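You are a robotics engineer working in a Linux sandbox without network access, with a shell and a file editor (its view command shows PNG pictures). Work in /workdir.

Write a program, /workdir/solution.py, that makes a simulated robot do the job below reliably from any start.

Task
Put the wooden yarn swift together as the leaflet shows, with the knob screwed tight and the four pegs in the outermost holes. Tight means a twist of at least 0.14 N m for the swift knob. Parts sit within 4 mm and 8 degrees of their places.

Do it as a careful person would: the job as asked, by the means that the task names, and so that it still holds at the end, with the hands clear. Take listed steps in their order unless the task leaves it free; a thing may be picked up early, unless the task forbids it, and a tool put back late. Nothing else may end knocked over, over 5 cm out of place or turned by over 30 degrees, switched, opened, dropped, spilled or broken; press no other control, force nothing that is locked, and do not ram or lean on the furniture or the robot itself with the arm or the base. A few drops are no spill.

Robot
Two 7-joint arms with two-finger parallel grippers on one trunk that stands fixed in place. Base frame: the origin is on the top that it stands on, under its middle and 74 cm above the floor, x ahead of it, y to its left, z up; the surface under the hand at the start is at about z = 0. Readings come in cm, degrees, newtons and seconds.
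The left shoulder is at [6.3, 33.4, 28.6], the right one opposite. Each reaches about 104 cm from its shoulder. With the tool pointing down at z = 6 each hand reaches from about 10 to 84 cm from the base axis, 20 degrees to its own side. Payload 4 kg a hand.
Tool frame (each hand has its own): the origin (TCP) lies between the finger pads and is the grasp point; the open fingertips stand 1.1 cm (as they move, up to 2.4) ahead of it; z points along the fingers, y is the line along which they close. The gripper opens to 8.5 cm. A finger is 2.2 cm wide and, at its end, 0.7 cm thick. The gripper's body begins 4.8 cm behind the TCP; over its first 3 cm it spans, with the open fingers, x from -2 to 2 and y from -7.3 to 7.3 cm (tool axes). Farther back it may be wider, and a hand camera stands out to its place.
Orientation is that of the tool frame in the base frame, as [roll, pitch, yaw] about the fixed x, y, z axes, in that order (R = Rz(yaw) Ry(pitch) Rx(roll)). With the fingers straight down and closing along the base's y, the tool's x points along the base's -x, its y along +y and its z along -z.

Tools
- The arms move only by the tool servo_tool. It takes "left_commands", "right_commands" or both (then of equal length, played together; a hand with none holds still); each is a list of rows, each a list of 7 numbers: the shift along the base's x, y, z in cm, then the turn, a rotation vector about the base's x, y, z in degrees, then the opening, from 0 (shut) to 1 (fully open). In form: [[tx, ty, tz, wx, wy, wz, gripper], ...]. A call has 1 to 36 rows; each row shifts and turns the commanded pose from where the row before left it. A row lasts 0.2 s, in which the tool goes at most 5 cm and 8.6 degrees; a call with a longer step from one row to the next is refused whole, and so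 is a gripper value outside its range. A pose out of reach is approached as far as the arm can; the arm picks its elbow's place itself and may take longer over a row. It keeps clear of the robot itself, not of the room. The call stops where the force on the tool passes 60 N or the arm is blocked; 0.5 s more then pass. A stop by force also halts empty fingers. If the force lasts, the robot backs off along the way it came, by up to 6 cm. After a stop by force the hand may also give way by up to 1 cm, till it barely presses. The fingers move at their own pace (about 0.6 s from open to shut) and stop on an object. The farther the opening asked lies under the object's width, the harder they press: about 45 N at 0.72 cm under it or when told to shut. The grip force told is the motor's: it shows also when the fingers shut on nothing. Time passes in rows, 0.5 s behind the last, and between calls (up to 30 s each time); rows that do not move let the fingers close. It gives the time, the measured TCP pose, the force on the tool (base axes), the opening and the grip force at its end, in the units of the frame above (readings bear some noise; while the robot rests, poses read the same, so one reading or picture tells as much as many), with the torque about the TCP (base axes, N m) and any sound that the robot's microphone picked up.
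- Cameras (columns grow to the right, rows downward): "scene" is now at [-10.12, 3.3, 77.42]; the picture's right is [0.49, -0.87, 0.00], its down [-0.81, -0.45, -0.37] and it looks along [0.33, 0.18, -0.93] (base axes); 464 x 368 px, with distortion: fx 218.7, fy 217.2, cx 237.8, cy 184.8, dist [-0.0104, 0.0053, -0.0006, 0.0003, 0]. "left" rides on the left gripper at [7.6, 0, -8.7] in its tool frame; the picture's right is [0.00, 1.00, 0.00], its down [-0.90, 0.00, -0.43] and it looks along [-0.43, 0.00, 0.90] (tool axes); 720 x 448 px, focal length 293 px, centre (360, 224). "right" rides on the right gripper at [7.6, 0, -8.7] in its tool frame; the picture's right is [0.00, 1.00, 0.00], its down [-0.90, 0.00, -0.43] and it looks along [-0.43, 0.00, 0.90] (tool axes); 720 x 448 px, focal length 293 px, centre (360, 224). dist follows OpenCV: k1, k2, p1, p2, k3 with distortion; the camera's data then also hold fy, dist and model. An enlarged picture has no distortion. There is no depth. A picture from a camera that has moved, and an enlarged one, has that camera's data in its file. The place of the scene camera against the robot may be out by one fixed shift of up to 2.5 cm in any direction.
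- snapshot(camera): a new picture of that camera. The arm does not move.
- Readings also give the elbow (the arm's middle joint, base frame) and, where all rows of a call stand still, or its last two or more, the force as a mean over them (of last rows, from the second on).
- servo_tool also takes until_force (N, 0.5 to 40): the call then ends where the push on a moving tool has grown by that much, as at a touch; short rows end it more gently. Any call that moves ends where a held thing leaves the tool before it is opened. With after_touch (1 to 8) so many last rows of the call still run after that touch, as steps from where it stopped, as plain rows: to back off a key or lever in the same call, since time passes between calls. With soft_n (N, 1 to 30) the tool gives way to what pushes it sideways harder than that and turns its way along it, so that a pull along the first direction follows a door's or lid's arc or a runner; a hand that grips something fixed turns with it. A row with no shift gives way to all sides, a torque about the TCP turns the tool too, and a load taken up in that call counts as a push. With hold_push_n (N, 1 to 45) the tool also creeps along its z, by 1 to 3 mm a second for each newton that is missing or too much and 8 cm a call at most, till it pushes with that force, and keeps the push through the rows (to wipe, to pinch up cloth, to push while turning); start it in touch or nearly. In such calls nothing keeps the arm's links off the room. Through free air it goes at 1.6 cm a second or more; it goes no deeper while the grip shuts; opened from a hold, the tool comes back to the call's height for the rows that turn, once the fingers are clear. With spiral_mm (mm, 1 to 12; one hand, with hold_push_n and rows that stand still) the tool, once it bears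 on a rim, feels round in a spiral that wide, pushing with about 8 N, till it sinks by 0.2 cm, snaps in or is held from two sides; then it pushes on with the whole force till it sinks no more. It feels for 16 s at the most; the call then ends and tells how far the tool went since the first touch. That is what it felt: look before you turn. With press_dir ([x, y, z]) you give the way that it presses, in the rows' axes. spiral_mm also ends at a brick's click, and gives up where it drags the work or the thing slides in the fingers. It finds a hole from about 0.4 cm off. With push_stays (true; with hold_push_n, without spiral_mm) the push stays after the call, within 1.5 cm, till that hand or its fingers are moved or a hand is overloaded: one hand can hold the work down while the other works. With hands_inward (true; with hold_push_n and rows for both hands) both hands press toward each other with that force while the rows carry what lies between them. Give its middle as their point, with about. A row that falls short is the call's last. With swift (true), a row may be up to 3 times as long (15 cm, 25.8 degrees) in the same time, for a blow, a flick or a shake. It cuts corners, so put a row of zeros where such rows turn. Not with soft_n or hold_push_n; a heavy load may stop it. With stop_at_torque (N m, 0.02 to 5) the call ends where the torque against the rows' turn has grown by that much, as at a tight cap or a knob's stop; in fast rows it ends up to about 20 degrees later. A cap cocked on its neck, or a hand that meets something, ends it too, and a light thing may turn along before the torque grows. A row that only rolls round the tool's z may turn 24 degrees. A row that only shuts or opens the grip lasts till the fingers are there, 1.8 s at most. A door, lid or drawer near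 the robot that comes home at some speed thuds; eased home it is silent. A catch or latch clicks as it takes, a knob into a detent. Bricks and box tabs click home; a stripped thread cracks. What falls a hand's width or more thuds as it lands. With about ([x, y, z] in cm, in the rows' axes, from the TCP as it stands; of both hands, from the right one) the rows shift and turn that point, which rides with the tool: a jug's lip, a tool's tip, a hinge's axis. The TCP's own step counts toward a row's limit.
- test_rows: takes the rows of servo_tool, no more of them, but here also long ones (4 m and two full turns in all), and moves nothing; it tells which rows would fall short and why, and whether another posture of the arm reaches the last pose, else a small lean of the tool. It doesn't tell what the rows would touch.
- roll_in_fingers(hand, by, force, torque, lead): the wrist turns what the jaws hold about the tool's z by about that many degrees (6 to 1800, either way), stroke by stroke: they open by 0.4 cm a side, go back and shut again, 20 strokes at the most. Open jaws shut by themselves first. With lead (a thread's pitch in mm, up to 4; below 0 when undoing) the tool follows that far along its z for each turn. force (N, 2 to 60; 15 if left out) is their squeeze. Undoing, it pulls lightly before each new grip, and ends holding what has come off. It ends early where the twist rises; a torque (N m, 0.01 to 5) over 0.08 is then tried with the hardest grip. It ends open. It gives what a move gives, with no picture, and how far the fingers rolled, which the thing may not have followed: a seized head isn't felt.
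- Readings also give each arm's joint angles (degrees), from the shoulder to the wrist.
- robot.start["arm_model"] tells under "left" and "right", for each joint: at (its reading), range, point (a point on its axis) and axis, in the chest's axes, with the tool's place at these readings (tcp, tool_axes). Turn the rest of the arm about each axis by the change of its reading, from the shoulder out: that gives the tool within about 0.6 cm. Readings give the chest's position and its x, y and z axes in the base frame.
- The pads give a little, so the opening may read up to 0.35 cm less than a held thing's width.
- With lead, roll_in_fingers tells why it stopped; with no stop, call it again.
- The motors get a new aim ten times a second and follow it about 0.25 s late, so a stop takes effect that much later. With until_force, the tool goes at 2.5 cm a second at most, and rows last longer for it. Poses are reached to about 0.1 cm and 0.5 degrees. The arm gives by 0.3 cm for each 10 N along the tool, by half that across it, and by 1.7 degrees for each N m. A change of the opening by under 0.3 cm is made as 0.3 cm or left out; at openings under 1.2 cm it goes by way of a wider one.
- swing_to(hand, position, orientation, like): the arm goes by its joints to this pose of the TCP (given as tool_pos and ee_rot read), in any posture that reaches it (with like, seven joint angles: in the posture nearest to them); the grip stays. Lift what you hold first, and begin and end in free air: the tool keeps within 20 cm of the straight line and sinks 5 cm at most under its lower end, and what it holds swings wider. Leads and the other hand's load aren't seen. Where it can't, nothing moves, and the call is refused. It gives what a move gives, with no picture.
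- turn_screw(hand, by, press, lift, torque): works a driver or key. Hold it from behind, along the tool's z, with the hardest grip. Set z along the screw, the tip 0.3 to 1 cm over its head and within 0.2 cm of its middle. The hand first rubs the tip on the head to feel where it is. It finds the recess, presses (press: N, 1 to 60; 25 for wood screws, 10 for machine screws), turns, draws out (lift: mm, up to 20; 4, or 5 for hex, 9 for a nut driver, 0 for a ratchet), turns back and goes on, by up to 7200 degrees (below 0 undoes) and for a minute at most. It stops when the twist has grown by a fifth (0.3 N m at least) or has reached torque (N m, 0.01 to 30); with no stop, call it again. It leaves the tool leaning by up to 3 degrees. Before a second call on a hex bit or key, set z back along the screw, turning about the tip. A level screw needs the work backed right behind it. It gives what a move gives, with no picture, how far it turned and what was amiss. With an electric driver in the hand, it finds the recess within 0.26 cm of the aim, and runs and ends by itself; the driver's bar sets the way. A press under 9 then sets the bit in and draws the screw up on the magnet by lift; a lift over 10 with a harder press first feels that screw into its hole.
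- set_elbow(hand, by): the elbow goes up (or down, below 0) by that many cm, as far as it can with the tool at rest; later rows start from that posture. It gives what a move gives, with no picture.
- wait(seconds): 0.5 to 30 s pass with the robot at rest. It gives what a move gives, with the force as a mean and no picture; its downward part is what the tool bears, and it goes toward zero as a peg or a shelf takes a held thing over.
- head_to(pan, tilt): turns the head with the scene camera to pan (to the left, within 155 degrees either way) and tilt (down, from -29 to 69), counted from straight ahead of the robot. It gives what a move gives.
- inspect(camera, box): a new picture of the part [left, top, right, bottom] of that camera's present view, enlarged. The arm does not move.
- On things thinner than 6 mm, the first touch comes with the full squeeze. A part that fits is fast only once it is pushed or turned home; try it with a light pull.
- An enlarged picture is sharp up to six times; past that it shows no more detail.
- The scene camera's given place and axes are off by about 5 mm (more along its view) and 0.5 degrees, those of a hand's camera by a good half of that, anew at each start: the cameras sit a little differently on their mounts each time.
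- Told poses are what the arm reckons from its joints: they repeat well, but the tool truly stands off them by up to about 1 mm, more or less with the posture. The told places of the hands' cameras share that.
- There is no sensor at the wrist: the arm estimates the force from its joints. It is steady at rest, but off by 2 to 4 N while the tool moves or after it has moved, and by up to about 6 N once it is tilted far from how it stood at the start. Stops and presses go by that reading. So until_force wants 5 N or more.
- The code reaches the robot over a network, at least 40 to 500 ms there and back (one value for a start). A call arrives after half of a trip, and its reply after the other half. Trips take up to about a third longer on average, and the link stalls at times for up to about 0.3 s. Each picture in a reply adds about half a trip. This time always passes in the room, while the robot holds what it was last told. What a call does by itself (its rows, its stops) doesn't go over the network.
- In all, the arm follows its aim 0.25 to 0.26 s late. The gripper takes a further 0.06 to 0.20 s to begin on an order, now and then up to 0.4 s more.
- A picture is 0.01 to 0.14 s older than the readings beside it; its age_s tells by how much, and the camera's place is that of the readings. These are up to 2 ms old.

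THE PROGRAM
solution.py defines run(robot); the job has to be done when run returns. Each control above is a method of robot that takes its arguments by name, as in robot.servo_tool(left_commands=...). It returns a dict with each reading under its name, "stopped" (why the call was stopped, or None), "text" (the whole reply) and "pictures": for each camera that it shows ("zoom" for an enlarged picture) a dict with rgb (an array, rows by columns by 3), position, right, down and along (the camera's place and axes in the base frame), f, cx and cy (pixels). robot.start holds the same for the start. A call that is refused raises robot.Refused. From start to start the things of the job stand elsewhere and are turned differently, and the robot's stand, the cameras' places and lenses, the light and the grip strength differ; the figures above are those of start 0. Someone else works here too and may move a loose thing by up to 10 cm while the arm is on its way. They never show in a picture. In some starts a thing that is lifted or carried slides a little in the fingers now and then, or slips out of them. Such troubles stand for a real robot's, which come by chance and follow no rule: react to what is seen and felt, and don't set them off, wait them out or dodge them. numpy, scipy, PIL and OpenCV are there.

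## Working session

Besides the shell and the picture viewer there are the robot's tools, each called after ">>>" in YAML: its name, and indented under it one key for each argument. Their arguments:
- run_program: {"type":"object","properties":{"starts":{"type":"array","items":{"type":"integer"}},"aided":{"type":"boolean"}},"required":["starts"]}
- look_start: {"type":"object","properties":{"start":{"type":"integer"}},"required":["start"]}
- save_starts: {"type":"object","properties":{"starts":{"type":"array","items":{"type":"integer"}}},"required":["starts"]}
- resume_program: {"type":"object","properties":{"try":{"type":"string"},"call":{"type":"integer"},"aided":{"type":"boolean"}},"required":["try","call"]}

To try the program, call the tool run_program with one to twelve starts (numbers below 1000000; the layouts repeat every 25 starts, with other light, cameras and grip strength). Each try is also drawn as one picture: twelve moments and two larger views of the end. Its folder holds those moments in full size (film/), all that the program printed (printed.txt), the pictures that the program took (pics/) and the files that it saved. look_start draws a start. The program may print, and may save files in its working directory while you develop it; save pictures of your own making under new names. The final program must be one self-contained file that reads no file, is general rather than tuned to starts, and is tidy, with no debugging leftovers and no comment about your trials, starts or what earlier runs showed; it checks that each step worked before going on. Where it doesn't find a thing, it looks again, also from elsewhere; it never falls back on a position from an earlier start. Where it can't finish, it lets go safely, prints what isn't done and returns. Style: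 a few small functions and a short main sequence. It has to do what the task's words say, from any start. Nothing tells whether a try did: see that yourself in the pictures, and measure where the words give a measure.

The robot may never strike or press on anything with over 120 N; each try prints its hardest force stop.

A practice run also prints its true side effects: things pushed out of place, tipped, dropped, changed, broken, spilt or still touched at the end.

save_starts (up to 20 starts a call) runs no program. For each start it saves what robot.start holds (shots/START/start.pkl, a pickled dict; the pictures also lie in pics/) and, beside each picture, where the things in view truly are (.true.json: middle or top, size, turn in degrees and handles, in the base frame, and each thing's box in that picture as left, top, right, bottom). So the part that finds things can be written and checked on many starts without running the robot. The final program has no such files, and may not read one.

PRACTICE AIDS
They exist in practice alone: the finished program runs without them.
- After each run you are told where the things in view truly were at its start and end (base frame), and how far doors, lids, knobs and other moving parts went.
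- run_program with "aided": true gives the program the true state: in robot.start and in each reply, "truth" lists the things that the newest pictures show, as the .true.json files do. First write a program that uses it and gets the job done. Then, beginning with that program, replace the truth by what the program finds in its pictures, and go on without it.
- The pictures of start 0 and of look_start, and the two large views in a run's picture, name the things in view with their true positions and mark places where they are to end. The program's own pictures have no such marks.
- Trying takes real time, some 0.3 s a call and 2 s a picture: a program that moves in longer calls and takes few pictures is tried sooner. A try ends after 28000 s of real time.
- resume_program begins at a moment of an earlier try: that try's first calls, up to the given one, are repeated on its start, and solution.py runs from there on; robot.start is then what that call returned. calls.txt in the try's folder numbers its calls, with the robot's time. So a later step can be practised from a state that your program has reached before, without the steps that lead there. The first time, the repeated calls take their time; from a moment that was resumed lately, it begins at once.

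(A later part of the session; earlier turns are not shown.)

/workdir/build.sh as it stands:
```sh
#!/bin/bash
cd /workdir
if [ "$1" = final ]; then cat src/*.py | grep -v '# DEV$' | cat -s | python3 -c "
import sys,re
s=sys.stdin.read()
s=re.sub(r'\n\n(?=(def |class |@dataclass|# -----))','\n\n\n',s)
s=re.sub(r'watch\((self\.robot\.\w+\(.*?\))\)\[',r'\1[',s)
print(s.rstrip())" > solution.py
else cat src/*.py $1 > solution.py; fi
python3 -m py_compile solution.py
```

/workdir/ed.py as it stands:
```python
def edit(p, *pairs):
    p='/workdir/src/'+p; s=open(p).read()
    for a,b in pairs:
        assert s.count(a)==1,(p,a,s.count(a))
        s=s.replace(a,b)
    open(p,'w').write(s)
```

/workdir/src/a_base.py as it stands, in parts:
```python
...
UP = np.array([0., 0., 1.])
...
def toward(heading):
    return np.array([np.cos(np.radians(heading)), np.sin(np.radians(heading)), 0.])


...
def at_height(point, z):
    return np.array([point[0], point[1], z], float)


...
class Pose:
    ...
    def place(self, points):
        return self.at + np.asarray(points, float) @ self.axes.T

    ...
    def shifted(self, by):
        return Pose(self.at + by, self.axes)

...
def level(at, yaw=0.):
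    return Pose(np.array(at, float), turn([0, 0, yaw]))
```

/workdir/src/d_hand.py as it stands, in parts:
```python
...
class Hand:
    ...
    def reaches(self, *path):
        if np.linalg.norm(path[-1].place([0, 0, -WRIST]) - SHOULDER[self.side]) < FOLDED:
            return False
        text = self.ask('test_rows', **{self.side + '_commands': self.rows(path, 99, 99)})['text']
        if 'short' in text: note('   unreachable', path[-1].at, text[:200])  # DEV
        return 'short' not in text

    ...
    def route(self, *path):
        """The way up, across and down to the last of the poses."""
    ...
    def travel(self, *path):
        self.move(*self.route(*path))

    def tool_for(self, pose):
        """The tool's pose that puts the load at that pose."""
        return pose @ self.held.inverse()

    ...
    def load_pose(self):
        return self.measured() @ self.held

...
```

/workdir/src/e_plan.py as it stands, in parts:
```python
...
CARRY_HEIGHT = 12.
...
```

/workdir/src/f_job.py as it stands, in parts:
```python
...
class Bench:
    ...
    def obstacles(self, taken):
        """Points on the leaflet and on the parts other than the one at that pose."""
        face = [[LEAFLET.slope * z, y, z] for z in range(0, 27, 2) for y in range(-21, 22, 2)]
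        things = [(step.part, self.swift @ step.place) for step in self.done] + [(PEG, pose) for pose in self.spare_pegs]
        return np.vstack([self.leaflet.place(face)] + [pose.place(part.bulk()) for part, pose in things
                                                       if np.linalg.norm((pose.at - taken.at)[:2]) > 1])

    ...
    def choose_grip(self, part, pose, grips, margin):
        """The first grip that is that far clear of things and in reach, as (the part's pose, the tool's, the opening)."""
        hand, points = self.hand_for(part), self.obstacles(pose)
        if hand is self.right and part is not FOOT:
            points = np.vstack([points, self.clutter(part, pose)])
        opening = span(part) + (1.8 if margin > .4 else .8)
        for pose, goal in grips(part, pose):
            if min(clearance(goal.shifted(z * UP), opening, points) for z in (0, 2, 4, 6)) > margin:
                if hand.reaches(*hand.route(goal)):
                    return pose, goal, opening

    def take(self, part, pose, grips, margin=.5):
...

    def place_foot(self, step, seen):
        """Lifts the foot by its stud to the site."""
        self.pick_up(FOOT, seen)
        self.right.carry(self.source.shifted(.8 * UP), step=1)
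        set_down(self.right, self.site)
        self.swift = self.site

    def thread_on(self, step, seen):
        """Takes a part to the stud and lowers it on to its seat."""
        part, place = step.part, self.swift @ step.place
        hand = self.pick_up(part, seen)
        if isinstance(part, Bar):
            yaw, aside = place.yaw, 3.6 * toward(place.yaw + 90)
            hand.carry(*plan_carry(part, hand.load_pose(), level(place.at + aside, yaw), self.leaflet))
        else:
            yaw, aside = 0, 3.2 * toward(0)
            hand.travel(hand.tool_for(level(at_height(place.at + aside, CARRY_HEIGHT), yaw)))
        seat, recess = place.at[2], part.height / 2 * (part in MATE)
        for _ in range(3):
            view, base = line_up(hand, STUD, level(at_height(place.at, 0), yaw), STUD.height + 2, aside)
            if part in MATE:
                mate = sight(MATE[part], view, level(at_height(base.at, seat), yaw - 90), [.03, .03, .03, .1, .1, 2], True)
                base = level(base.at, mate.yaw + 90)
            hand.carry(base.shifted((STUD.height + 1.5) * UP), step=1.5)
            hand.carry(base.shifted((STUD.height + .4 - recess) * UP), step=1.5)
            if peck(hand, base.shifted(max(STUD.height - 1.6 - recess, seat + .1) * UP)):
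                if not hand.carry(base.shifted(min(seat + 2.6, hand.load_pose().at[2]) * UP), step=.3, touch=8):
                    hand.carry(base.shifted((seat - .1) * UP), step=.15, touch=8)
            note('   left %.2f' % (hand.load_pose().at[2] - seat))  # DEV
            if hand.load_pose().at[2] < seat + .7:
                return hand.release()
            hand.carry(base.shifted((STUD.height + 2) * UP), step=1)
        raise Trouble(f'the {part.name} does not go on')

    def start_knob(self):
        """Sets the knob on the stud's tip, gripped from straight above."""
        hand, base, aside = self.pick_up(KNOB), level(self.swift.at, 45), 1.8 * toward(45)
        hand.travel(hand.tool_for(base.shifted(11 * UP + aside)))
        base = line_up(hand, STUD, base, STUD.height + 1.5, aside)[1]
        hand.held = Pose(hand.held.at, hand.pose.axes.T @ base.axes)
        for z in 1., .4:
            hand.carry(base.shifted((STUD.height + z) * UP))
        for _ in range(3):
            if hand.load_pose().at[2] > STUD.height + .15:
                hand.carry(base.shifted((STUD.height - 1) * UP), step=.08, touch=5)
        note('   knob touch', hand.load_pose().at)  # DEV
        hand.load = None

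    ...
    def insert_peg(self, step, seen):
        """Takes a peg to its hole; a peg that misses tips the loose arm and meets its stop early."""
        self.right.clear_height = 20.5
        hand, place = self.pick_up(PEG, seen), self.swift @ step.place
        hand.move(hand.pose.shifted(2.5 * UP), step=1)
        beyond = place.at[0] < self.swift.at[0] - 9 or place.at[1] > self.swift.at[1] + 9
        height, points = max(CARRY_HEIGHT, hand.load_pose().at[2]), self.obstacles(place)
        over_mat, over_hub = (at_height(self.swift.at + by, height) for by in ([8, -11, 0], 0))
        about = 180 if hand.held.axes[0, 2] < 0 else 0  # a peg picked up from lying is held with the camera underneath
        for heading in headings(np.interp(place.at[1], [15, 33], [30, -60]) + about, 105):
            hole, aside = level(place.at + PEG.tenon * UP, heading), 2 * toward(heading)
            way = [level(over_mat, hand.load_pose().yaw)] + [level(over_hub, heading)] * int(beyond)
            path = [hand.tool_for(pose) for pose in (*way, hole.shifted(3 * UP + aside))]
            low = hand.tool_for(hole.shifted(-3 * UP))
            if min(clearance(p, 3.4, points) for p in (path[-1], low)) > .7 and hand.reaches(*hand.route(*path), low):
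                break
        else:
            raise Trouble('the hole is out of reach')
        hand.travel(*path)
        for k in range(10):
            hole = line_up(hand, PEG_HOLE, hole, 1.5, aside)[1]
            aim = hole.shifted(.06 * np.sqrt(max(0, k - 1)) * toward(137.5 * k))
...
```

```bash
cd /workdir && cat src/e_plan.py src/d_hand.py
```

```text
# ---------------------------------------------------------------- room to move

CARRY_HEIGHT = 12.
POSTS = (([6., 33.4], 5.), ([6., -33.4], 5.), ([0., 0.], 5.), ([4., 0.], 4.5))


def room(leaflet, points):
    """How far points are, sideways, from the robot's own posts and from the leaflet, whose face slopes back."""
    x, y, z = np.moveaxis(leaflet.local(points), -1, 0)
    before, beside = LEAFLET.slope * z - x, np.abs(y) - LEAFLET.width / 2 - 1
    gap = np.hypot(np.maximum(before, 0), np.maximum(beside, 0)) + np.minimum(np.maximum(before, beside), 0)
    return np.min([gap] + [np.linalg.norm(points[..., :2] - at, axis=-1) - radius for at, radius in POSTS], 0)


def plan_carry(bar, start, goal, leaflet):
    """Level poses that take a bar in the left hand from start to goal, clear of the posts and the leaflet."""
    axes = [np.arange(6., 42, 1.5), np.arange(0., 72, 1.5), np.arange(-120., 121, 6)]
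    nodes = np.stack(np.meshgrid(*axes, indexing='ij'), -1)
    heading = np.moveaxis(np.array([np.cos(np.radians(nodes[..., 2])), np.sin(np.radians(nodes[..., 2])), 0 * nodes[..., 2]]), 0, -1)
    middle = nodes * [1, 1, 0] + CARRY_HEIGHT * UP
    spine = middle + np.multiply.outer(np.linspace(-1, 1, 15) * (bar.length / 2 - 1), heading)
    wrist = middle + 16.3 * heading + 31.6 * UP - SHOULDER['left']
    twist = nodes[..., 2] - np.degrees(np.arctan2(wrist[..., 1], wrist[..., 0]))
    spare = np.min([room(leaflet, spine).min(0) - bar.width / 2 - .3,
                    np.linalg.norm(wrist, axis=-1) - FOLDED, (twist + 45) / 5], 0)
    toll = np.maximum(0, 5 - spare) ** 2 / 3 + 300 * (spare < .5)
    first, last = (tuple(np.abs(axis - v).argmin() for axis, v in zip(axes, [*p.at[:2], p.yaw])) for p in (start, goal))
    steps = np.stack(np.meshgrid(*[[-1, 0, 1]] * 3, indexing='ij'), -1)
    cost = np.full(toll.shape, 1e9)
    cost[last] = 0
    for _ in range(150):
        cost = np.minimum(cost, toll + grey_erosion(cost, structure=-np.linalg.norm(steps, axis=-1), mode='nearest'))
    cells = [first]
    while cells[-1] != last:
        options = np.clip(cells[-1] + steps.reshape(-1, 3), 0, np.array(cost.shape) - 1)
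        cells.append(tuple(min(options, key=lambda c: cost[tuple(c)] + np.linalg.norm(c - cells[-1]) * .99)))
    note('   carry spare %.1f' % min(spare[c] for c in cells), [nodes[c].tolist() for c in cells[::4]])  # DEV
    way = np.array([[*start.at[:2], start.yaw]] + [nodes[c] for c in cells[1:-1]] + [[*goal.at[:2], goal.yaw]])
    way[1:-1] = (way[:-2] + way[1:-1] + way[2:]) / 3
    return [level([x, y, CARRY_HEIGHT], yaw) for x, y, yaw in way]



def clearance(pose, opening, points):
    """Roughly how far the gripper and its camera stay from the points."""
    x, y, z = pose.local(points).T
    thick = np.interp(z, [-8.5, -7.8, -2, -1], [4.5, 2, 2, 1.1])
    wide = np.interp(z, [-6.6, -2.1, 0, 2.4], opening * np.array([.12, .5, .5, .5]) + [6.4, 3.1, 1.3, .7])
    camera = np.linalg.norm(points - pose.place(CAMERA.at), axis=1) - 4
    return min(np.max([np.abs(x) - thick, np.abs(y) - wide, z - 2.4], 0).min(), camera.min())

# ---------------------------------------------------------------- the hands

def tool(at, heading, lean):
    return Pose(np.array(at, float), attitude(heading, lean))


SEAM = 100.  # the heading that the wrist cannot turn across


def heading_of(pose):
    return (bearing(pose.axes[:, 1]) - 90 - SEAM) % 360 + SEAM - 360


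WRIST, FOLDED = 31., 25.  # the wrist lies this far behind the TCP, and comes this near to the shoulder at best
SHOULDER = {'left': np.array([6., 33.4, 28.6]), 'right': np.array([6., -33.4, 28.6])}
POSTURE = {'left': [-60, 35, -55, 105, 35, 75, 150], 'right': [10, 35, -50, 105, 25, 70, 140]}
UNFOLD = {'left': tool([30, 42, 36], 25, 15), 'right': tool([26, -25, 34], 30, 15)}
REST = {'left': tool([28, 56, 22], 25, 22), 'right': tool([27, -26, 22], 25, 20)}
SURVEY = {'left': [tool([26, 50, 24], 20, 22), tool([29, 40, 18], 55, 22),
                   tool([27, 20, 22], -10, 22), tool([27, 16, 15], -45, 25)],
          'right': [tool([22, -12, 25], 45, 20), tool([27, -3, 24], -10, 15),
                    tool([27, 7, 24], 90, 10), tool([27, 13, 15], 30, 25)]}


class Hand:
    """One arm with its gripper and camera.

    `pose` is where the next rows count from; `load` is the part in the fingers and `held` its pose in the tool's frame.
    """

    def __init__(self, robot, side):
        self.robot, self.side, self.reply = robot, side, robot.start
        self.pose, self.opening = self.measured(), 8.5
        self.mount, self.cast = np.zeros(6), np.zeros(3)
        self.load = self.held = None
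        self.clear_height = 15.5

    def ask(self, control, **arguments):
        try:
            return getattr(self.robot, control)(**arguments)
        except self.robot.Refused as refusal:
            raise Trouble(f'{self.side} hand: {refusal}') from None

    def call(self, control, **arguments):
        """Runs a control that moves the hand; tells why it stopped, if it did."""
        self.reply = self.ask(control, **arguments)
        trail(self, control)  # DEV
        return self.reply['stopped'] or ''

    def reading(self, name):
        return np.array(self.reply[f'{self.side}_{name}'], float)

    def measured(self):
        angles = self.reading('ee_rot')
        return Pose(self.reading('tool_pos'), Rotation.from_euler('xyz', angles, degrees=True).as_matrix())

    def rows(self, path, step, swivel):
        rows = []
        for start, end in zip([self.pose, *path], path):
            shift, spin = end.at - start.at, spin_between(start, end)
            count = int(np.ceil(max(np.linalg.norm(shift) / step, np.linalg.norm(spin) / swivel, 1e-6)))
            rows += [[*map(float, shift / count), *map(float, spin / count), min(self.opening / 8.5, 1.)]] * count
        return rows

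    def reaches(self, *path):
        if np.linalg.norm(path[-1].place([0, 0, -WRIST]) - SHOULDER[self.side]) < FOLDED:
            return False
        text = self.ask('test_rows', **{self.side + '_commands': self.rows(path, 99, 99)})['text']
        if 'short' in text: note('   unreachable', path[-1].at, text[:200])  # DEV
        return 'short' not in text

    def move(self, *path, step=4., touch=None):
        """Goes through the poses; with `touch` it stops at that force and tells whether it did."""
        rows = self.rows(path, step, 8.)
        rows = drop_hook(self, rows)  # DEV
        for first in range(0, len(rows), 36):
            stopped = self.call('servo_tool', **{self.side + '_commands': rows[first:first + 36]},
                                **({'until_force': touch} if touch else {}))
            if self.load and ('left the tool' in stopped or self.reading('width') < .4):
                self.load, stopped = None, f'the {self.load.name} slipped out'
            if 'as much as was asked' in stopped:
                self.follow(rows[:first + int(re.search(r'row (\d+)', stopped)[1])])
                return True
            if stopped or any('out of reach' in key for key in self.reply):
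                self.pose = self.measured()
                raise Trouble(f'{self.side} hand: ' + (stopped or 'out of reach'))
        aimed, got = path[-1], self.measured()  # half of the miss is made good by the next move; the rest is chance
        self.pose = Pose((aimed.at + got.at) / 2, turn(spin_between(aimed, got) / 2) @ aimed.axes)
        return False

    def follow(self, rows):
        """Books rows that a touch cut short: the commanded pose lies on the last one's line, level with the tool."""
        for row in np.array(rows):
            self.pose = Pose(self.pose.at + row[:3], turn(row[3:6]) @ self.pose.axes)
        way = row[:3] / (np.linalg.norm(row[:3]) + 1e-9)
        self.pose = self.pose.shifted(way * (way @ (self.measured().at - self.pose.at)))

    def route(self, *path):
        """The way up, across and down to the last of the poses."""
        high = [Pose(at_height(p.at, max(p.at[2], self.clear_height)), p.axes) for p in (self.pose, *path)]
        way = high[:1]
        for start, end in zip(high, high[1:]):
            spin = heading_of(end) - heading_of(start)
            if abs(spin) > 150:
                way.append(Pose((start.at + end.at) / 2, turn(spin / 2 * UP) @ start.axes))
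            way.append(end)
        return way + [path[-1]]

    def travel(self, *path):
        self.move(*self.route(*path))

    def tool_for(self, pose):
        """The tool's pose that puts the load at that pose."""
        return pose @ self.held.inverse()

    def carry(self, *path, **how):
        return self.move(*map(self.tool_for, path), **how)

    def load_pose(self):
        return self.measured() @ self.held

    def swing(self, goal):
        """Goes to a pose in the arm's most comfortable posture."""
        angles = Rotation.from_matrix(goal.axes).as_euler('xyz', degrees=True)
        self.call('swing_to', hand=self.side, position=goal.at.tolist(), orientation=angles.tolist(),
                  like=POSTURE[self.side])
        self.pose = self.measured()

    def go(self, goal):
        """Travels with empty fingers; an arm too twisted to get there is first swung round high up."""
        if not self.reaches(*self.route(goal)):
            self.move(Pose(at_height(self.pose.at, 34), self.pose.axes))
            self.swing(UNFOLD[self.side])
        self.travel(goal)

    def rest(self):
        self.go(REST[self.side])
        self.swing(REST[self.side])

    def grip(self, opening):
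        self.opening = float(np.clip(opening, 0, 8.5))
        self.move(self.pose)
        return float(self.reading('width'))

    def take_hold(self, part, pose):
        """Books the part at that pose as gripped: shut jaws centre it and bring it square to themselves."""
        held = self.measured().inverse() @ pose
        square = turn(np.degrees(np.cross(held.axes[:, 1], [0, np.sign(held.axes[1, 1]), 0])) * (part is not FOOT))
        self.load, self.held = part, Pose(square @ held.at * [1, 0, 1], square @ held.axes)

    def release(self):
        """Opens a little and draws the fingers up, off the part."""
        self.load = None
        self.grip(self.reading('width') + 1.8)
        self.move(self.pose.shifted(4 * UP), step=2)

    def look(self, at=None, times=1.7):
        """A picture, enlarged round a point if one is given."""
        if at is None:
            reply = self.ask('snapshot', camera=self.side)
        else:
            ray, half = (self.pose @ CAMERA).local(at), np.array([360, 224]) / times
            aim = np.clip(293 * ray[:2] / ray[2] + [360, 224], half, [720, 448] - half)
            reply = self.ask('inspect', camera=self.side, box=[int(v) for v in (*(aim - half), *(aim + half))])
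        watch(reply)  # DEV
        return View(reply['pictures'][self.side if at is None else 'zoom'], self.mount, self.cast)

    def look_over(self, x, y, heading, count=2):
        """Two or three pictures from above a stretch of the mat, a little apart."""
        if self.pose.at[2] < self.clear_height - 1:
            self.travel(Pose(at_height(self.pose.at, self.clear_height), self.pose.axes))
        self.opening, views = 8.5, []
        for shift in [[-1.5, -4, 0], [1.5, 4, 0], [-7, 5, 0]][:count]:
            (self.move if views else self.go)(tool(np.add([x, y, 23], shift), heading, 20))
            views.append(self.look().without_fingers())
        return views

    def survey(self):
        """Looks round from several places and checks the camera's colours and mount against the mat."""
        pictures = []
        for pose in SURVEY[self.side]:
            self.move(pose)
            pictures.append(self.ask('snapshot', camera=self.side)['pictures'][self.side])
        self.cast = colour_cast(pictures)
        views = [View(picture, self.mount, self.cast).without_fingers() for picture in pictures]
        self.mount = calibrate(views)
        note(self.side, 'mount', self.mount, calibrate.debug)  # DEV
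        return views
```

```bash
cd /workdir && cat src/b_view.py src/c_shapes.py
```

```text
# ---------------------------------------------------------------- pictures

CAMERA = Pose(np.array([7.64, 0, -8.7]), turn([0, -25.47, 0]) @ turn([0, 0, 90]))

OPEN_FINGER = np.array([(0, 448), (0, 405), (70, 360), (130, 355), (228, 266), (258, 266), (264, 320), (222, 405),
                        (232, 440), (285, 420), (360, 420), (360, 448)])


class View:
    """A hand camera's picture; `mount` corrects the told place and axes, `cast` the colours."""

    def __init__(self, picture, mount, cast):
        self.picture, self.cast = picture, cast  # DEV
        self.tint = np.float32(tint(picture) - cast)
        self.f, self.middle = picture['f'], np.array([picture['cx'], picture['cy']])
        axes = Rotation.from_matrix(np.column_stack([picture[k] for k in ('right', 'down', 'along')])).as_matrix()
        self.told = Pose(np.array(picture['position']), axes)
        self.tool = self.told @ CAMERA.inverse()
        self.remount(mount)

    def remount(self, mount):
        self.mount = mount  # DEV
        self.eye, self.axes = self.told.place(mount[:3]), self.told.axes @ turn(mount[3:])

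    def without_fingers(self):
        """Blanks the wide-open fingers in a whole picture."""
        for outline in (OPEN_FINGER, OPEN_FINGER * [-1, 1] + [720, 0]):
            cv2.fillPoly(self.tint, [np.int32(outline)], (np.nan,) * 3)
        return self

    def pixel(self, points):
        d = (np.asarray(points, float) - self.eye) @ self.axes
        return self.middle + self.f * d[..., :2] / np.maximum(d[..., 2:], 1e-3)

    def on_level(self, pixels, z):
        xy = (np.asarray(pixels, float) - self.middle) / self.f
        ray = np.concatenate([xy, np.ones_like(xy[..., :1])], -1) @ self.axes.T
        return self.eye + ray * (z - self.eye[2]) / ray[..., 2:]

    def colours(self, points):
        """The colours at a 2-D array of points; NaN outside the picture."""
        return self.sample(self.pixel(points))

    def sample(self, pixels):
        return cv2.remap(self.tint, np.float32(pixels), None, cv2.INTER_LINEAR, borderValue=(np.nan,) * 3)


def grid(centre, half, step):
    """A level square of points round the centre, indexed [x, y]."""
    ticks = np.arange(-round(half / step), round(half / step) + 1) * step
    x, y = np.meshgrid(ticks, ticks, indexing='ij')
    return np.asarray(centre, float) + np.stack([x, y, 0 * x], -1)


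def tint(picture):
    """Each pixel's lightness, redness and yellowness, as logarithms."""
    r, g, b = np.moveaxis(np.asarray(picture['rgb'], np.float32) + 8, -1, 0)
    return np.log(np.dstack([(r + g + b) / 3, r / g, g / b]))


def colour_cast(pictures):
    """What to take off the tints so that the green mat gets its known colour."""
    tints = np.concatenate([tint(p)[::4, ::4].reshape(-1, 3) for p in pictures])
    return np.median(tints[tints[:, 1] < -.1], 0) - [0, -.35, .17]


def looks(tints, colour):
    light, red, yellow = np.moveaxis(tints, -1, 0)
    grey = (np.abs(red) < .2) & (yellow < .12)
    return {'any': np.isfinite(light),
            'green': red < -.18,
            'red': red > .28,
            'tan': (red > -.15) & (red < .28) & (yellow > .1) & (yellow < .55) & (light > -.6),
            'white': grey & (light > -.15),
            'black': grey & (light < .3)}[colour]


def mat_matches(first, second, step=.08, patch=18, reach=12):
    """Pairs of pixels in two views that show the same spot of the mat."""
    points = grid(at_height((first.eye + second.eye) / 2, 0), 26, step)
    flats = [view.colours(points) for view in (first, second)]
    clear = cv2.morphologyEx(np.uint8(looks(flats[0], 'green') & looks(flats[1], 'green')), cv2.MORPH_CLOSE, np.ones((5, 5)))
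    clear = cv2.erode(clear, np.ones((2 * (patch + reach) + 1,) * 2), borderValue=0)
    a, b = (np.nan_to_num(flat[..., 0]) for flat in flats)
    a, b = (cv2.GaussianBlur(m, None, 1.) - cv2.GaussianBlur(m, None, 5.) for m in (a, b))
    pairs = []
    for i, j in np.argwhere(clear[::25, ::25]) * 25:
        wide = patch + reach
        score = cv2.matchTemplate(b[i - wide:i + wide + 1, j - wide:j + wide + 1],
                                  a[i - patch:i + patch + 1, j - patch:j + patch + 1], cv2.TM_CCOEFF_NORMED)
        u, v = np.unravel_index(score.argmax(), score.shape)
        if score[u, v] > .6 and 0 < u < 2 * reach and 0 < v < 2 * reach:
            shift = [u - reach + summit(*score[u - 1:u + 2, v]), v - reach + summit(*score[u, v - 1:v + 2]), 0]
            pairs.append([first.pixel(points[i, j]), second.pixel(points[i, j] + step * np.array(shift))])
    return np.reshape(pairs, (-1, 2, 2))


def summit(before, peak, after):
    """Where a parabola through three evenly spaced values peaks, counted from the middle one."""
    return (after - before) / np.maximum(2 * (2 * peak - before - after), 1e-6)


def calibrate(views):
    """The mount correction that makes the mat's pattern agree between the views."""
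    matches = [(a, b, mat_matches(a, b)) for i, a in enumerate(views) for b in views[:i]]

    def misfit(mount):
        for view in views:
            view.remount(mount)
        gaps = [(a.on_level(p[:, 0], 0) - b.on_level(p[:, 1], 0))[:, :2].ravel() for a, b, p in matches]
        return np.concatenate(gaps + [.1 * mount])

    fit = least_squares(misfit, np.zeros(6), loss='soft_l1', f_scale=.05)
    misfit(fit.x)
    calibrate.debug = (np.median(np.abs(fit.fun)), [len(p) for _, _, p in matches])  # DEV
    return fit.x


# ---------------------------------------------------------------- the parts' shapes

def line(start, end, spacing=.4):
    """Points along a straight edge, each followed by the edge's direction."""
    start, end = np.array(start, float), np.array(end, float)
    length = np.linalg.norm(end - start)
    points = np.linspace(start, end, max(3, int(length / spacing)))
    return np.hstack([points, np.tile((end - start) / length, (len(points), 1))])


def arc(radius, z, x=0., middle=0., spread=180.):
    count = max(4, int(spread / 180 * (20 + 16 * radius)))
    a = np.radians(middle + spread * ((2 * np.arange(count) + 1) / count - 1))
    return np.column_stack([x + radius * np.cos(a), radius * np.sin(a), z + 0 * a, -np.sin(a), np.cos(a), 0 * a])


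@dataclass(eq=False)
class Bar:
    """A notched bar along x; the origin is the middle of its underside."""
    name: str
    length: float
    width: float
    height: float
    bores: tuple
    notch_up: bool
    colour = 'red'

    def edges(self, eye):
        a, b, notch = self.length / 2, self.width / 2, self.width / 2 + .5
        found = []
        for side in (-1, 1):
            z = 0 if side * eye[1] > b else self.height
            gap = notch if self.notch_up == (z > 0) else .1
            found += [line([end * gap, side * b, z], [end * (a - .2), side * b, z], .3) for end in (-1, 1)]
            z = 0 if side * eye[0] > a else self.height
            found.append(line([side * a, .2 - b, z], [side * a, b - .2, z], .15))
        return np.vstack(found + [self.bore_edge(*bore) for bore in self.bores])

    def bore_edge(self, x, radius):
        return arc(radius, self.height / 2 if self.notch_up and x == 0 else self.height, x)

    def skin(self):
        return np.vstack([line([.4 - self.length / 2, y, self.height], [self.length / 2 - .4, y, self.height])[:, :3]
                          for y in (.7 - self.width / 2, self.width / 2 - .7)])

    def notch(self):
        """The upper edges of a notch that faces up."""
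        b = self.width / 2
        return np.vstack([line([x, .2 - b, self.height], [x, b - .2, self.height], .15) for x in (-b, b)])

    def bulk(self):
        a, b = self.length / 2, self.width / 2
        return np.vstack([line([-a, y, self.height], [a, y, self.height], 1)[:, :3] for y in (-b, 0, b)])


@dataclass(eq=False)
class Round:
    """A turned part about z, with a bore through it or a thinner tenon under it; the origin is at its bottom."""
    name: str
    width: float
    height: float
    colour: str
    bore: float = 0.
    tenon: float = 0.
    tenon_width: float = 0.
    chamfer: float = 0.

    def edges(self, eye, per_flank=10):
        radius, low, high = self.width / 2, self.tenon, self.height - self.chamfer
        facing, away = bearing(eye), np.hypot(*eye[:2])
        spread = np.degrees(np.arccos(radius / away)) if away > radius else 0
        found = []
        if self.chamfer and eye[2] > high:
            found.append(arc(radius - self.chamfer, self.height))
        for z, open_to_view in ((high, eye[2] > high), (low, eye[2] < low)):
            if open_to_view and not self.chamfer:
                found += [arc(radius, z)] + ([arc(self.bore, z)] if self.bore else [])
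            elif spread > 30 and not open_to_view:
                found.append(arc(radius, z, middle=facing, spread=spread))
        flanks = [(radius, low, high)] if spread > 50 and high - low > 1 else []
        if self.tenon_width and away > 1.1 * abs(eye[2] - low):
            flanks.append((self.tenon_width / 2, 0, low - .2))
            found.append(arc(self.tenon_width / 2, .1, middle=facing, spread=60))
        for reach, low, high in flanks:
            rims = [reach * toward(facing + side * spread) for side in (-1, 1)]
            found += [line(rim + (low + .2) * UP, rim + (high - .2) * UP, max(.2, (high - low) / per_flank)) for rim in rims]
        return np.vstack(found)

    def skin(self):
        return arc((self.width / 2 + self.bore) / 2, self.height)[:, :3]

    def bulk(self):
        return np.vstack([arc(self.width / 2, z)[::4, :3] for z in np.arange(self.height, 0, -1)])


class Lying:
    """A turned part on its side; the origin is under its middle and x points to its top."""

    def __init__(self, part):
        self.part, self.name, self.colour = part, 'fallen ' + part.name, part.colour
        self.length, self.width, self.height = part.height, part.width, part.width
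        self.frame = Pose(np.array([-part.height / 2, 0, part.width / 2]), turn([0, 90, 0]))

    def edges(self, eye):
        edges = self.part.edges(self.frame.local(eye), 40)
        return np.hstack([self.frame.place(edges[:, :3]), edges[:, 3:] @ self.frame.axes.T])

    def skin(self):
        return line([-.3 * self.length, 0, self.height], [.4 * self.length, 0, self.height])[:, :3]


class Leaflet:
    """The standing leaflet, seen by its front bottom edge; the origin is that edge's middle and x points into it."""
    name, colour = 'leaflet', 'white'
    length, width, height, slope = 19.3, 42., 0., .36

    def edges(self, eye):
        return line([0, -self.width / 2, 0], [0, self.width / 2, 0])

    def skin(self):
        return np.vstack([line([x, -self.width / 2, 0], [x, self.width / 2, 0])[:, :3] for x in (.5, 1.)])


LEAFLET = Leaflet()
BORE, PEG_REACH = .46, 18.
ARM_BORES = ((0, BORE),) + tuple((side * x, .52) for side in (-1, 1) for x in (10., 14., PEG_REACH))
FOOT = Bar('swift foot', 26., 4.4, 2.2, (), True)
CROSS_FOOT = Bar('cross foot', 26., 4.4, 2.2, ((0, BORE),), False)
LOWER_ARM = Bar('lower arm', 40., 3.4, 1.8, ARM_BORES, True)
UPPER_ARM = Bar('upper arm', 40., 3.4, 1.8, ARM_BORES, False)
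COLLAR = Round('collar', 3.56, 2.2, 'tan', bore=.44)
WASHER = Round('washer', 4.4, .5, 'white', bore=.44)
KNOB = Round('knob', 2.98, 1.8, 'black', bore=.4, tenon=.5)
STUD = Round('stud', .8, 7.8, 'any', tenon=6.5, chamfer=.1)
PEG_HOLE = Round('peg hole', 1.04, 0., 'any')
PEG = Round('peg', 1.6, 10.1, 'tan', tenon=1.6, tenon_width=1., chamfer=.2)
FALLEN = {part: Lying(part) for part in (COLLAR, KNOB, PEG)}


# ---------------------------------------------------------------- finding and measuring

SURE = .45


def edge_field(image, blur=.8):
    """How clearly and which way each spot of an image is an edge, as a complex number with the angle doubled."""
    gx, gy = np.gradient(cv2.GaussianBlur(image, None, blur) * blur, axis=(0, 1))
    return np.nan_to_num((gx + 1j * gy) ** 2).sum(-1) / (np.nan_to_num(gx ** 2 + gy ** 2).sum(-1) + .01 ** 2)


@lru_cache(8)
def edge_picture(view, blur):
    field = edge_field(view.tint, blur)
    return np.float32(np.dstack([field.real, field.imag]))


def stamp(image, points, weights, step):
    """The weighted mean of the image over a pattern of points, for each place of the pattern."""
    cells = np.rint(points[:, :2] / step).astype(int)
    half = np.abs(cells).max(0)
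    kernel = np.zeros(2 * half + 1, np.float32)
    np.add.at(kernel, tuple((cells + half).T), weights / len(points))
    return cv2.filter2D(np.float32(image), -1, kernel, borderType=cv2.BORDER_CONSTANT)


def search(part, views, centre, half, stances, count=1, taken=()):
    """The best places, as (score, pose), where the part's outline and colour show in the views.

    The stances are the heights and attitudes to try, given as poses over the base frame's origin;
    places that are taken are left out.
    """
    step = .1 if isinstance(part, Round) else .2
    fields, top, which = {}, -1., 0
    for index, stance in enumerate(stances):
        edges = part.edges(stance.local(stance.place(part.height / 2 * UP) + 40 * UP))
        points, along = stance.place(edges[:, :3]), edges[:, 3:] @ stance.axes.T
        z = round(np.median(points[:, 2]), 1)
        if z not in fields:
            flats = [view.colours(grid(at_height(centre, z), half, step)) for view in views]
            seen = np.maximum(sum(np.isfinite(flat[..., 0]) for flat in flats), min(2, len(views)))
            fields[z] = (sum(map(edge_field, flats)) / seen, sum(looks(flat, part.colour) for flat in flats) / seen)
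        field, coloured = fields[z]
        across = -np.exp(2j * np.arctan2(along[:, 1], along[:, 0]))
        score = stamp(field.real, points, across.real, step) + stamp(field.imag, points, across.imag, step)
        score *= stamp(coloured, stance.place(part.skin()), 1., step)
        which, top = np.where(score > top, index, which), np.maximum(score, top)
    spots, found = grid(at_height(centre, 0), half, step), []
    for at in taken:
        top[np.linalg.norm((spots - at)[..., :2], axis=-1) < 1.5] = -1
    for _ in range(count):
        cell = np.unravel_index(top.argmax(), top.shape)
        pose = stances[which[cell]].shifted(spots[cell])
        found.append((top[cell], pose))
        near = np.abs(pose.local(spots))[..., :2] < [getattr(part, 'length', 2 * part.width) / 2, part.width]
        top[near.all(-1)] = -1
    return found


def trace(part, view, pose, reach):
    """For each edge point, the strongest edge across it in the picture: (point, pixel, normal, cm per pixel)."""
    edges = part.edges(pose.local(view.eye))
    points = pose.place(edges[:, :3])
    pixels = view.pixel(points)
    tangent = view.pixel(pose.place(edges[:, :3] + .01 * edges[:, 3:])) - pixels
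    normal = tangent[:, ::-1] * [1, -1] / (np.linalg.norm(tangent, axis=1, keepdims=True) + 1e-9)
    scale = (points - view.eye) @ view.axes[:, 2] / view.f
    stride = np.maximum(reach / scale, 1.5) / 8
    probes = pixels[:, None] + (stride[:, None] * np.arange(-10, 11))[..., None] * normal[:, None]
    profile = sum(view.sample(probes + k * normal[:, None, ::-1] * [1, -1]) for k in (-1, 0, 1)) / 3
    profile *= (.4, 2., 1.) if part.colour == 'red' else (1., 1., .7)
    strength = np.linalg.norm(profile[:, 4:] - profile[:, :-4], axis=-1)
    inside = np.isfinite(strength).all(1) & (scale > 0)
    strength = np.nan_to_num(strength)
    peak = strength.argmax(1)
    rows, mid = np.arange(len(peak)), np.clip(peak, 1, 15)
    offset = stride * (mid - 8 + np.clip(summit(*(strength[rows, mid + k] for k in (-1, 0, 1))), -1, 1))
    good = inside & (peak == mid) & (strength[rows, mid] > .025)
    return [m[good] for m in (edges[:, :3], pixels + offset[:, None] * normal, normal, scale)], inside.sum()


def nudged(part, pose, by):
    """The pose after three shifts and three turns in the part's own axes, the turns about the middle of its top."""
    pivot = part.height * UP
    return pose @ Pose(by[:3] + pivot - turn(by[3:]) @ pivot, turn(by[3:]))


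def measure(part, views, guess, slack, start=np.zeros(6)):
    """Fits the part's edges to the views; returns its pose and the share of the edges in view that agree.

    The slack tells how far each shift and turn may take the pose from the guess.
    """
    def misses(by):
        pose = nudged(part, guess, by * slack)
        return np.concatenate([((view.pixel(pose.place(points)) - pixels) * normal).sum(1) * scale
                               for view, ((points, pixels, normal, scale), _) in zip(views, traces)])

    by = start / slack
    for reach in np.minimum([.3, .15, .1, .06], part.width / 7):
        traces = [trace(part, view, nudged(part, guess, by * slack), reach) for view in views]
        miss = misses(by)
        slope = np.column_stack([(misses(by + .01 * e) - miss) / .01 for e in np.eye(6)])
        noise = 1.2 * np.concatenate([scale for (_, _, _, scale), _ in traces])
        change = np.zeros(6)
        for _ in range(8):
            weighted = slope.T / (1 + (4 * (miss + slope @ change) / reach) ** 2) / noise ** 2
            change = -np.linalg.solve(weighted @ slope + np.eye(6), weighted @ miss + by)
        by = by + change
    agreeing = np.sum(np.abs(misses(by)) < .06)
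    return nudged(part, guess, by * slack), agreeing / max(20, sum(total for _, total in traces))


def edge_scores(part, edges, view, guess, nudges=np.zeros((1, 6))):
    """How well edges of the part lie on those of the picture, for each nudge of the guess."""
    pivot = part.height * UP
    pixels = view.pixel(guess.place(edges[:, :3]))
    along = (view.pixel(guess.place(edges[:, :3] + .01 * edges[:, 3:])) - pixels) @ [1, 1j]
    shown = np.isfinite(view.sample(pixels[None])[0, :, 0])
    if shown.sum() < 10:
        return np.zeros(len(nudges))
    points = (edges[shown, :3] - pivot) @ turn(nudges[:, 3:]).transpose(0, 2, 1) + pivot + nudges[:, None, :3]
    blur = round(max(.8, .035 * view.f / np.linalg.norm(guess.place(pivot) - view.eye)), 1)
    found = cv2.remap(edge_picture(view, blur), np.float32(view.pixel(guess.place(points))), None, cv2.INTER_LINEAR)
    across = np.exp(-2j * np.angle(along[shown]))
    return (found[..., 0] @ across.real + found[..., 1] @ across.imag) / shown.sum()


def best(fits):
    return max(fits, key=lambda fit: fit[0])


def refind(part, views, guess, slack):
    """Measures a part that should be within three times the slack of the guess; returns (score, pose)."""
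    def scores(pose, *nudges):
        return np.mean([edge_scores(part, part.edges(pose.local(v.eye)), v, pose, *nudges) for v in views], 0)

    slack = np.array(slack, float)
    loose = slack >= [.2, .2, .2, 1, 1, 1]
    nudges = np.random.default_rng(0).normal(0, 1.5, (1500 * min(loose.sum(), 4) ** 2, 6)) * slack * loose
    nudges, starts = nudges[np.argsort(-scores(guess, nudges))], [np.zeros(6)]
    while len(nudges) and len(starts) < 6:
        starts.append(nudges[0])
        nudges = nudges[np.linalg.norm((nudges - nudges[0]) / slack, axis=1) > .7]
    fits = [measure(part, views, guess, slack, start) for start in starts]
    score, pose = best(((share + scores(pose)[0]) / 2, pose) for pose, share in fits)
    tell('   refind', part, pose, score, pose.at - guess.at)  # DEV
    overlay(part, views, guess, slack, pose)  # DEV
    return score, pose


def sight(part, view, guess, slack, on_stud=False):
    """The pose of a part that must be near the guess; a bar's sides fit anywhere along it, so its bore has to show."""
    score, pose = refind(part, [view], guess, slack)
    if isinstance(part, Bar) and part.bores and not on_stud:
        score = min(score, edge_scores(part, part.bore_edge(*part.bores[0]), view, pose)[0] + .1)
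    if score < SURE:
        raise Trouble(f'the {part.name} is not where it was expected')
    return pose


def right_way_up(part, views, pose):
    if not isinstance(part, Bar):
        return True
    return (np.mean([edge_scores(part, part.notch(), view, pose) for view in views]) > .25) == part.notch_up
```

View /workdir/pics/a.jpg

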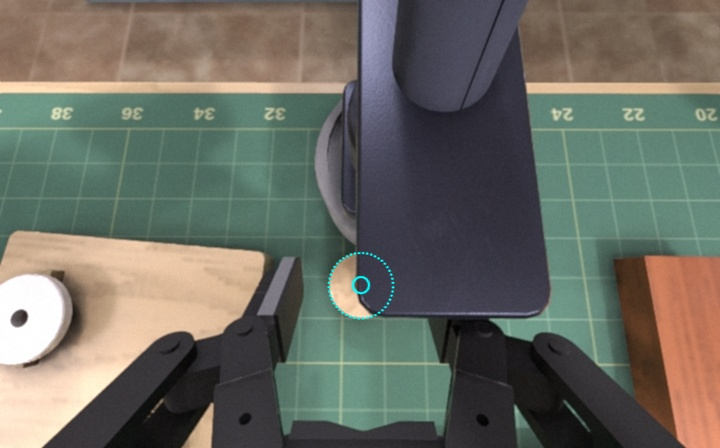

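```bash
cd /workdir && cp -r src src_old4 && python3 - <<'E'
from ed import edit
edit('f_job.py',
("""            yaw, aside = 0, 3.2 * toward(0)
            hand.travel(hand.tool_for(level(at_height(place.at + aside, CARRY_HEIGHT), yaw)))
""","""            yaw, aside = 0, 3.2 * toward(0)
            hand.travel(self.over_mat(), hand.tool_for(level(at_height(place.at + aside, CARRY_HEIGHT), yaw)))
"""),
("""        hand.travel(hand.tool_for(base.shifted(11 * UP + aside)))
""","""        hand.travel(self.over_mat(), hand.tool_for(base.shifted(11 * UP + aside)))
"""),
("""    def place_foot(self, step, seen):
""","""    def over_mat(self):
        \"\"\"A waypoint for the right hand's load over the open mat, where it can be picked up again if it slips.\"\"\"
        load = self.right.load_pose()
        return self.right.tool_for(level(at_height(self.swift.at + [8, -13, 0], max(CARRY_HEIGHT, load.at[2])), load.yaw))

    def place_foot(self, step, seen):
"""),
("""        height, points = max(CARRY_HEIGHT, hand.load_pose().at[2]), self.obstacles(place)
        over_mat, over_hub = (at_height(self.swift.at + by, height) for by in ([8, -11, 0], 0))
""","""        over_hub, points = at_height(self.swift.at, max(CARRY_HEIGHT, hand.load_pose().at[2])), self.obstacles(place)
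"""),
("""            way = [level(over_mat, hand.load_pose().yaw)] + [level(over_hub, heading)] * int(beyond)
            path = [hand.tool_for(pose) for pose in (*way, hole.shifted(3 * UP + aside))]
""","""            way = [level(over_hub, heading)] * int(beyond) + [hole.shifted(3 * UP + aside)]
            path = [self.over_mat(), *map(hand.tool_for, way)]
"""),
("""                if hand.reaches(*hand.route(goal)):
                    return pose, goal, opening
""","""                if hand.reaches(*hand.route(goal.shifted(-.6 * UP))):
                    return pose, goal, opening
"""))
E
./build.sh && echo ok; cat lg.sh dig.sh; ls; ls tries 2>/dev/null | tail -5
```

```text
ok
#!/bin/bash
# log without weak fits and overlays
grep -vE "^      \(ov|proposals" /workdir/runs/$1/log.txt | grep -vE "refind .* tilt [0-9.]+ (-?0\.[0-3][0-9]?|0\.4[0-4]?) \[" | sed -E 's/the force on the tool changed by.*/TOUCH/; s/ z \[.*//; s/F \[[^]]*\] //; s/  +/ /g' | cut -c1-${2:-150}
#!/bin/bash
grep -E "^==|TROUBLE|NOT SEATED|pecks|GAVE|DROPPING|proud|^   left |peg (aim|depth)|   roll|knob touch|   grip |unreach${2:+|$2}" /workdir/runs/$1/log.txt | cut -c1-${3:-170}
__pycache__
build.sh
cut.sh
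dev.py
dig.sh
e.py
ed.py
exp.py
kin.py
lg.sh
lib0.py
mkres.py
mont.py
pics
reg.py
res.sh
resume.py
runs
shots
solution.py
src
src_old1
src_old2
src_old3
src_old4
start0
t1.py
t2.py
t3.py
t4.py
t5.py
t6.py
t7.py
t8.py
t9.py
```

>>> run_program:
  starts: [10,11]
  aided: false

```text
start 10: the program ran to its end; ended at 900 s after 407 calls; force stops 0; side effects: none; picture: runs/037_start10/film.png
truly, at the start (base frame, cm): swift foot middle [15.4, 16.2, 3.9], turned -86.0 degrees; cross foot middle [18.7, 43.9, 1.9], turned 1.0 degrees; swift arm middle [18.7, 50.9, 1.7], turned 1.0 degrees; swift arm middle [18.6, 57.5, 1.7], turned 1.0 degrees; wooden collar middle [7.5, -10.9, 3.2], turned -91.0 degrees; nylon washer middle [8.3, -18.9, 3.2], turned -91.0 degrees; yarn peg middle [20.0, -11.1, 5.6], turned -91.0 degrees; yarn peg middle [25.5, -11.2, 5.6], turned -91.0 degrees; yarn peg middle [19.8, -19.1, 5.6], turned -91.0 degrees; yarn peg middle [25.3, -19.2, 5.6], turned -91.0 degrees; swift knob middle [14.0, -11.5, 3.0], turned -91.0 degrees; yarn swift leaflet middle [48.6, 16.8, 13.3], turned -85.0 degrees; long parts board middle [18.7, 50.5, 0.4], turned -89.0 degrees; peg rack board middle [15.9, -15.1, 1.5], turned -91.0 degrees
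truly, at the end (base frame, cm): swift foot middle [18.0, 15.0, 3.9], turned -92.0 degrees; cross foot middle [18.0, 15.1, 1.1], turned -2.0 degrees; swift arm middle [18.0, 15.0, 5.8], turned -92.0 degrees; swift arm middle [18.1, 15.0, 5.8], turned -2.0 degrees; wooden collar middle [18.0, 15.0, 3.3], turned -137.0 degrees; yarn peg middle [36.1, 14.2, 10.1], turned -91.0 degrees; yarn peg middle [17.3, -3.0, 10.1], turned -109.0 degrees; yarn peg middle [0.1, 15.8, 10.1], turned -111.0 degrees; yarn peg middle [18.8, 32.9, 10.1], turned 165.0 degrees; swift knob middle [18.0, 15.0, 7.7], turned -59.0 degrees; long parts board middle [18.7, 50.5, 0.4], turned -89.0 degrees; peg rack board middle [15.9, -15.1, 1.5], turned -91.0 degrees; yellow t-shirt middle [52.1, -42.2, -0.1], its own corners (two of the hem, then the upper outer ends) [[28.9, -25.9, 0.2], [28.9, -59.2, 0.2], [63.3, -60.4, -8.7], [63.6, -17.3, 0.3]], the middle of its top edge [72.4, -42.5, 0.2], 100% lying open
The swift is together.

start 11: the program ran to its end; ended at 897 s after 454 calls; force stops 0; side effects: none; picture: runs/037_start11/film.png
truly, at the start (base frame, cm): swift foot middle [16.5, 17.3, 3.9], turned -88.0 degrees; cross foot middle [18.6, 45.0, 1.9], turned -1.0 degrees; swift arm middle [18.8, 52.0, 1.7], turned -1.0 degrees; swift arm middle [18.9, 58.6, 1.7], turned -1.0 degrees; wooden collar middle [7.8, -12.2, 3.2], turned -85.0 degrees; nylon washer middle [9.5, -20.1, 3.2], turned -85.0 degrees; yarn peg middle [20.3, -11.1, 5.6], turned -85.0 degrees; yarn peg middle [25.8, -10.6, 5.6], turned -85.0 degrees; yarn peg middle [21.0, -19.0, 5.6], turned -85.0 degrees; yarn peg middle [26.5, -18.5, 5.6], turned -85.0 degrees; swift knob middle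 [14.4, -12.1, 3.0], turned -85.0 degrees; yarn swift leaflet middle [52.1, 16.3, 13.3], turned -80.0 degrees; long parts board middle [18.8, 51.6, 0.4], turned -91.0 degrees; peg rack board middle [16.7, -15.4, 1.5], turned -85.0 degrees; yellow t-shirt middle [52.1, -42.2, -0.1], its own corners (two of the hem, then the upper outer ends) [[28.9, -25.9, 0.2], [28.9, -59.2, 0.2], [63.3, -60.4, -8.7], [63.6, -17.3, 0.3]], the middle of its top edge [72.4, -42.5, 0.2], 100% lying open
truly, at the end (base frame, cm): swift foot middle [17.7, 15.3, 3.9], turned -92.0 degrees; cross foot middle [17.7, 15.3, 1.1], turned -2.0 degrees; swift arm middle [17.7, 15.3, 5.8], turned -93.0 degrees; swift arm middle [17.7, 15.3, 5.8], turned -3.0 degrees; wooden collar middle [17.7, 15.3, 3.3], turned -160.0 degrees; yarn peg middle [18.6, 33.3, 10.1], turned 170.0 degrees; yarn peg middle [-0.3, 16.2, 10.1], turned -107.0 degrees; yarn peg middle [16.7, -2.7, 10.1], turned -102.0 degrees; yarn peg middle [35.7, 14.5, 10.1], turned -101.0 degrees; swift knob middle [17.7, 15.3, 7.7], turned -53.0 degrees; long parts board middle [18.8, 51.6, 0.4], turned -91.0 degrees; peg rack board middle [16.6, -15.4, 1.5], turned -85.0 degrees; yellow t-shirt middle [52.1, -42.2, -0.1], its own corners (two of the hem, then the upper outer ends) [[28.9, -25.9, 0.2], [28.9, -59.2, 0.2], [63.3, -60.4, -8.7], [63.6, -17.3, 0.3]], the middle of its top edge [72.4, -42.5, 0.2], 100% lying open
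collar: the stud is not where it was expected
The swift is together.
```

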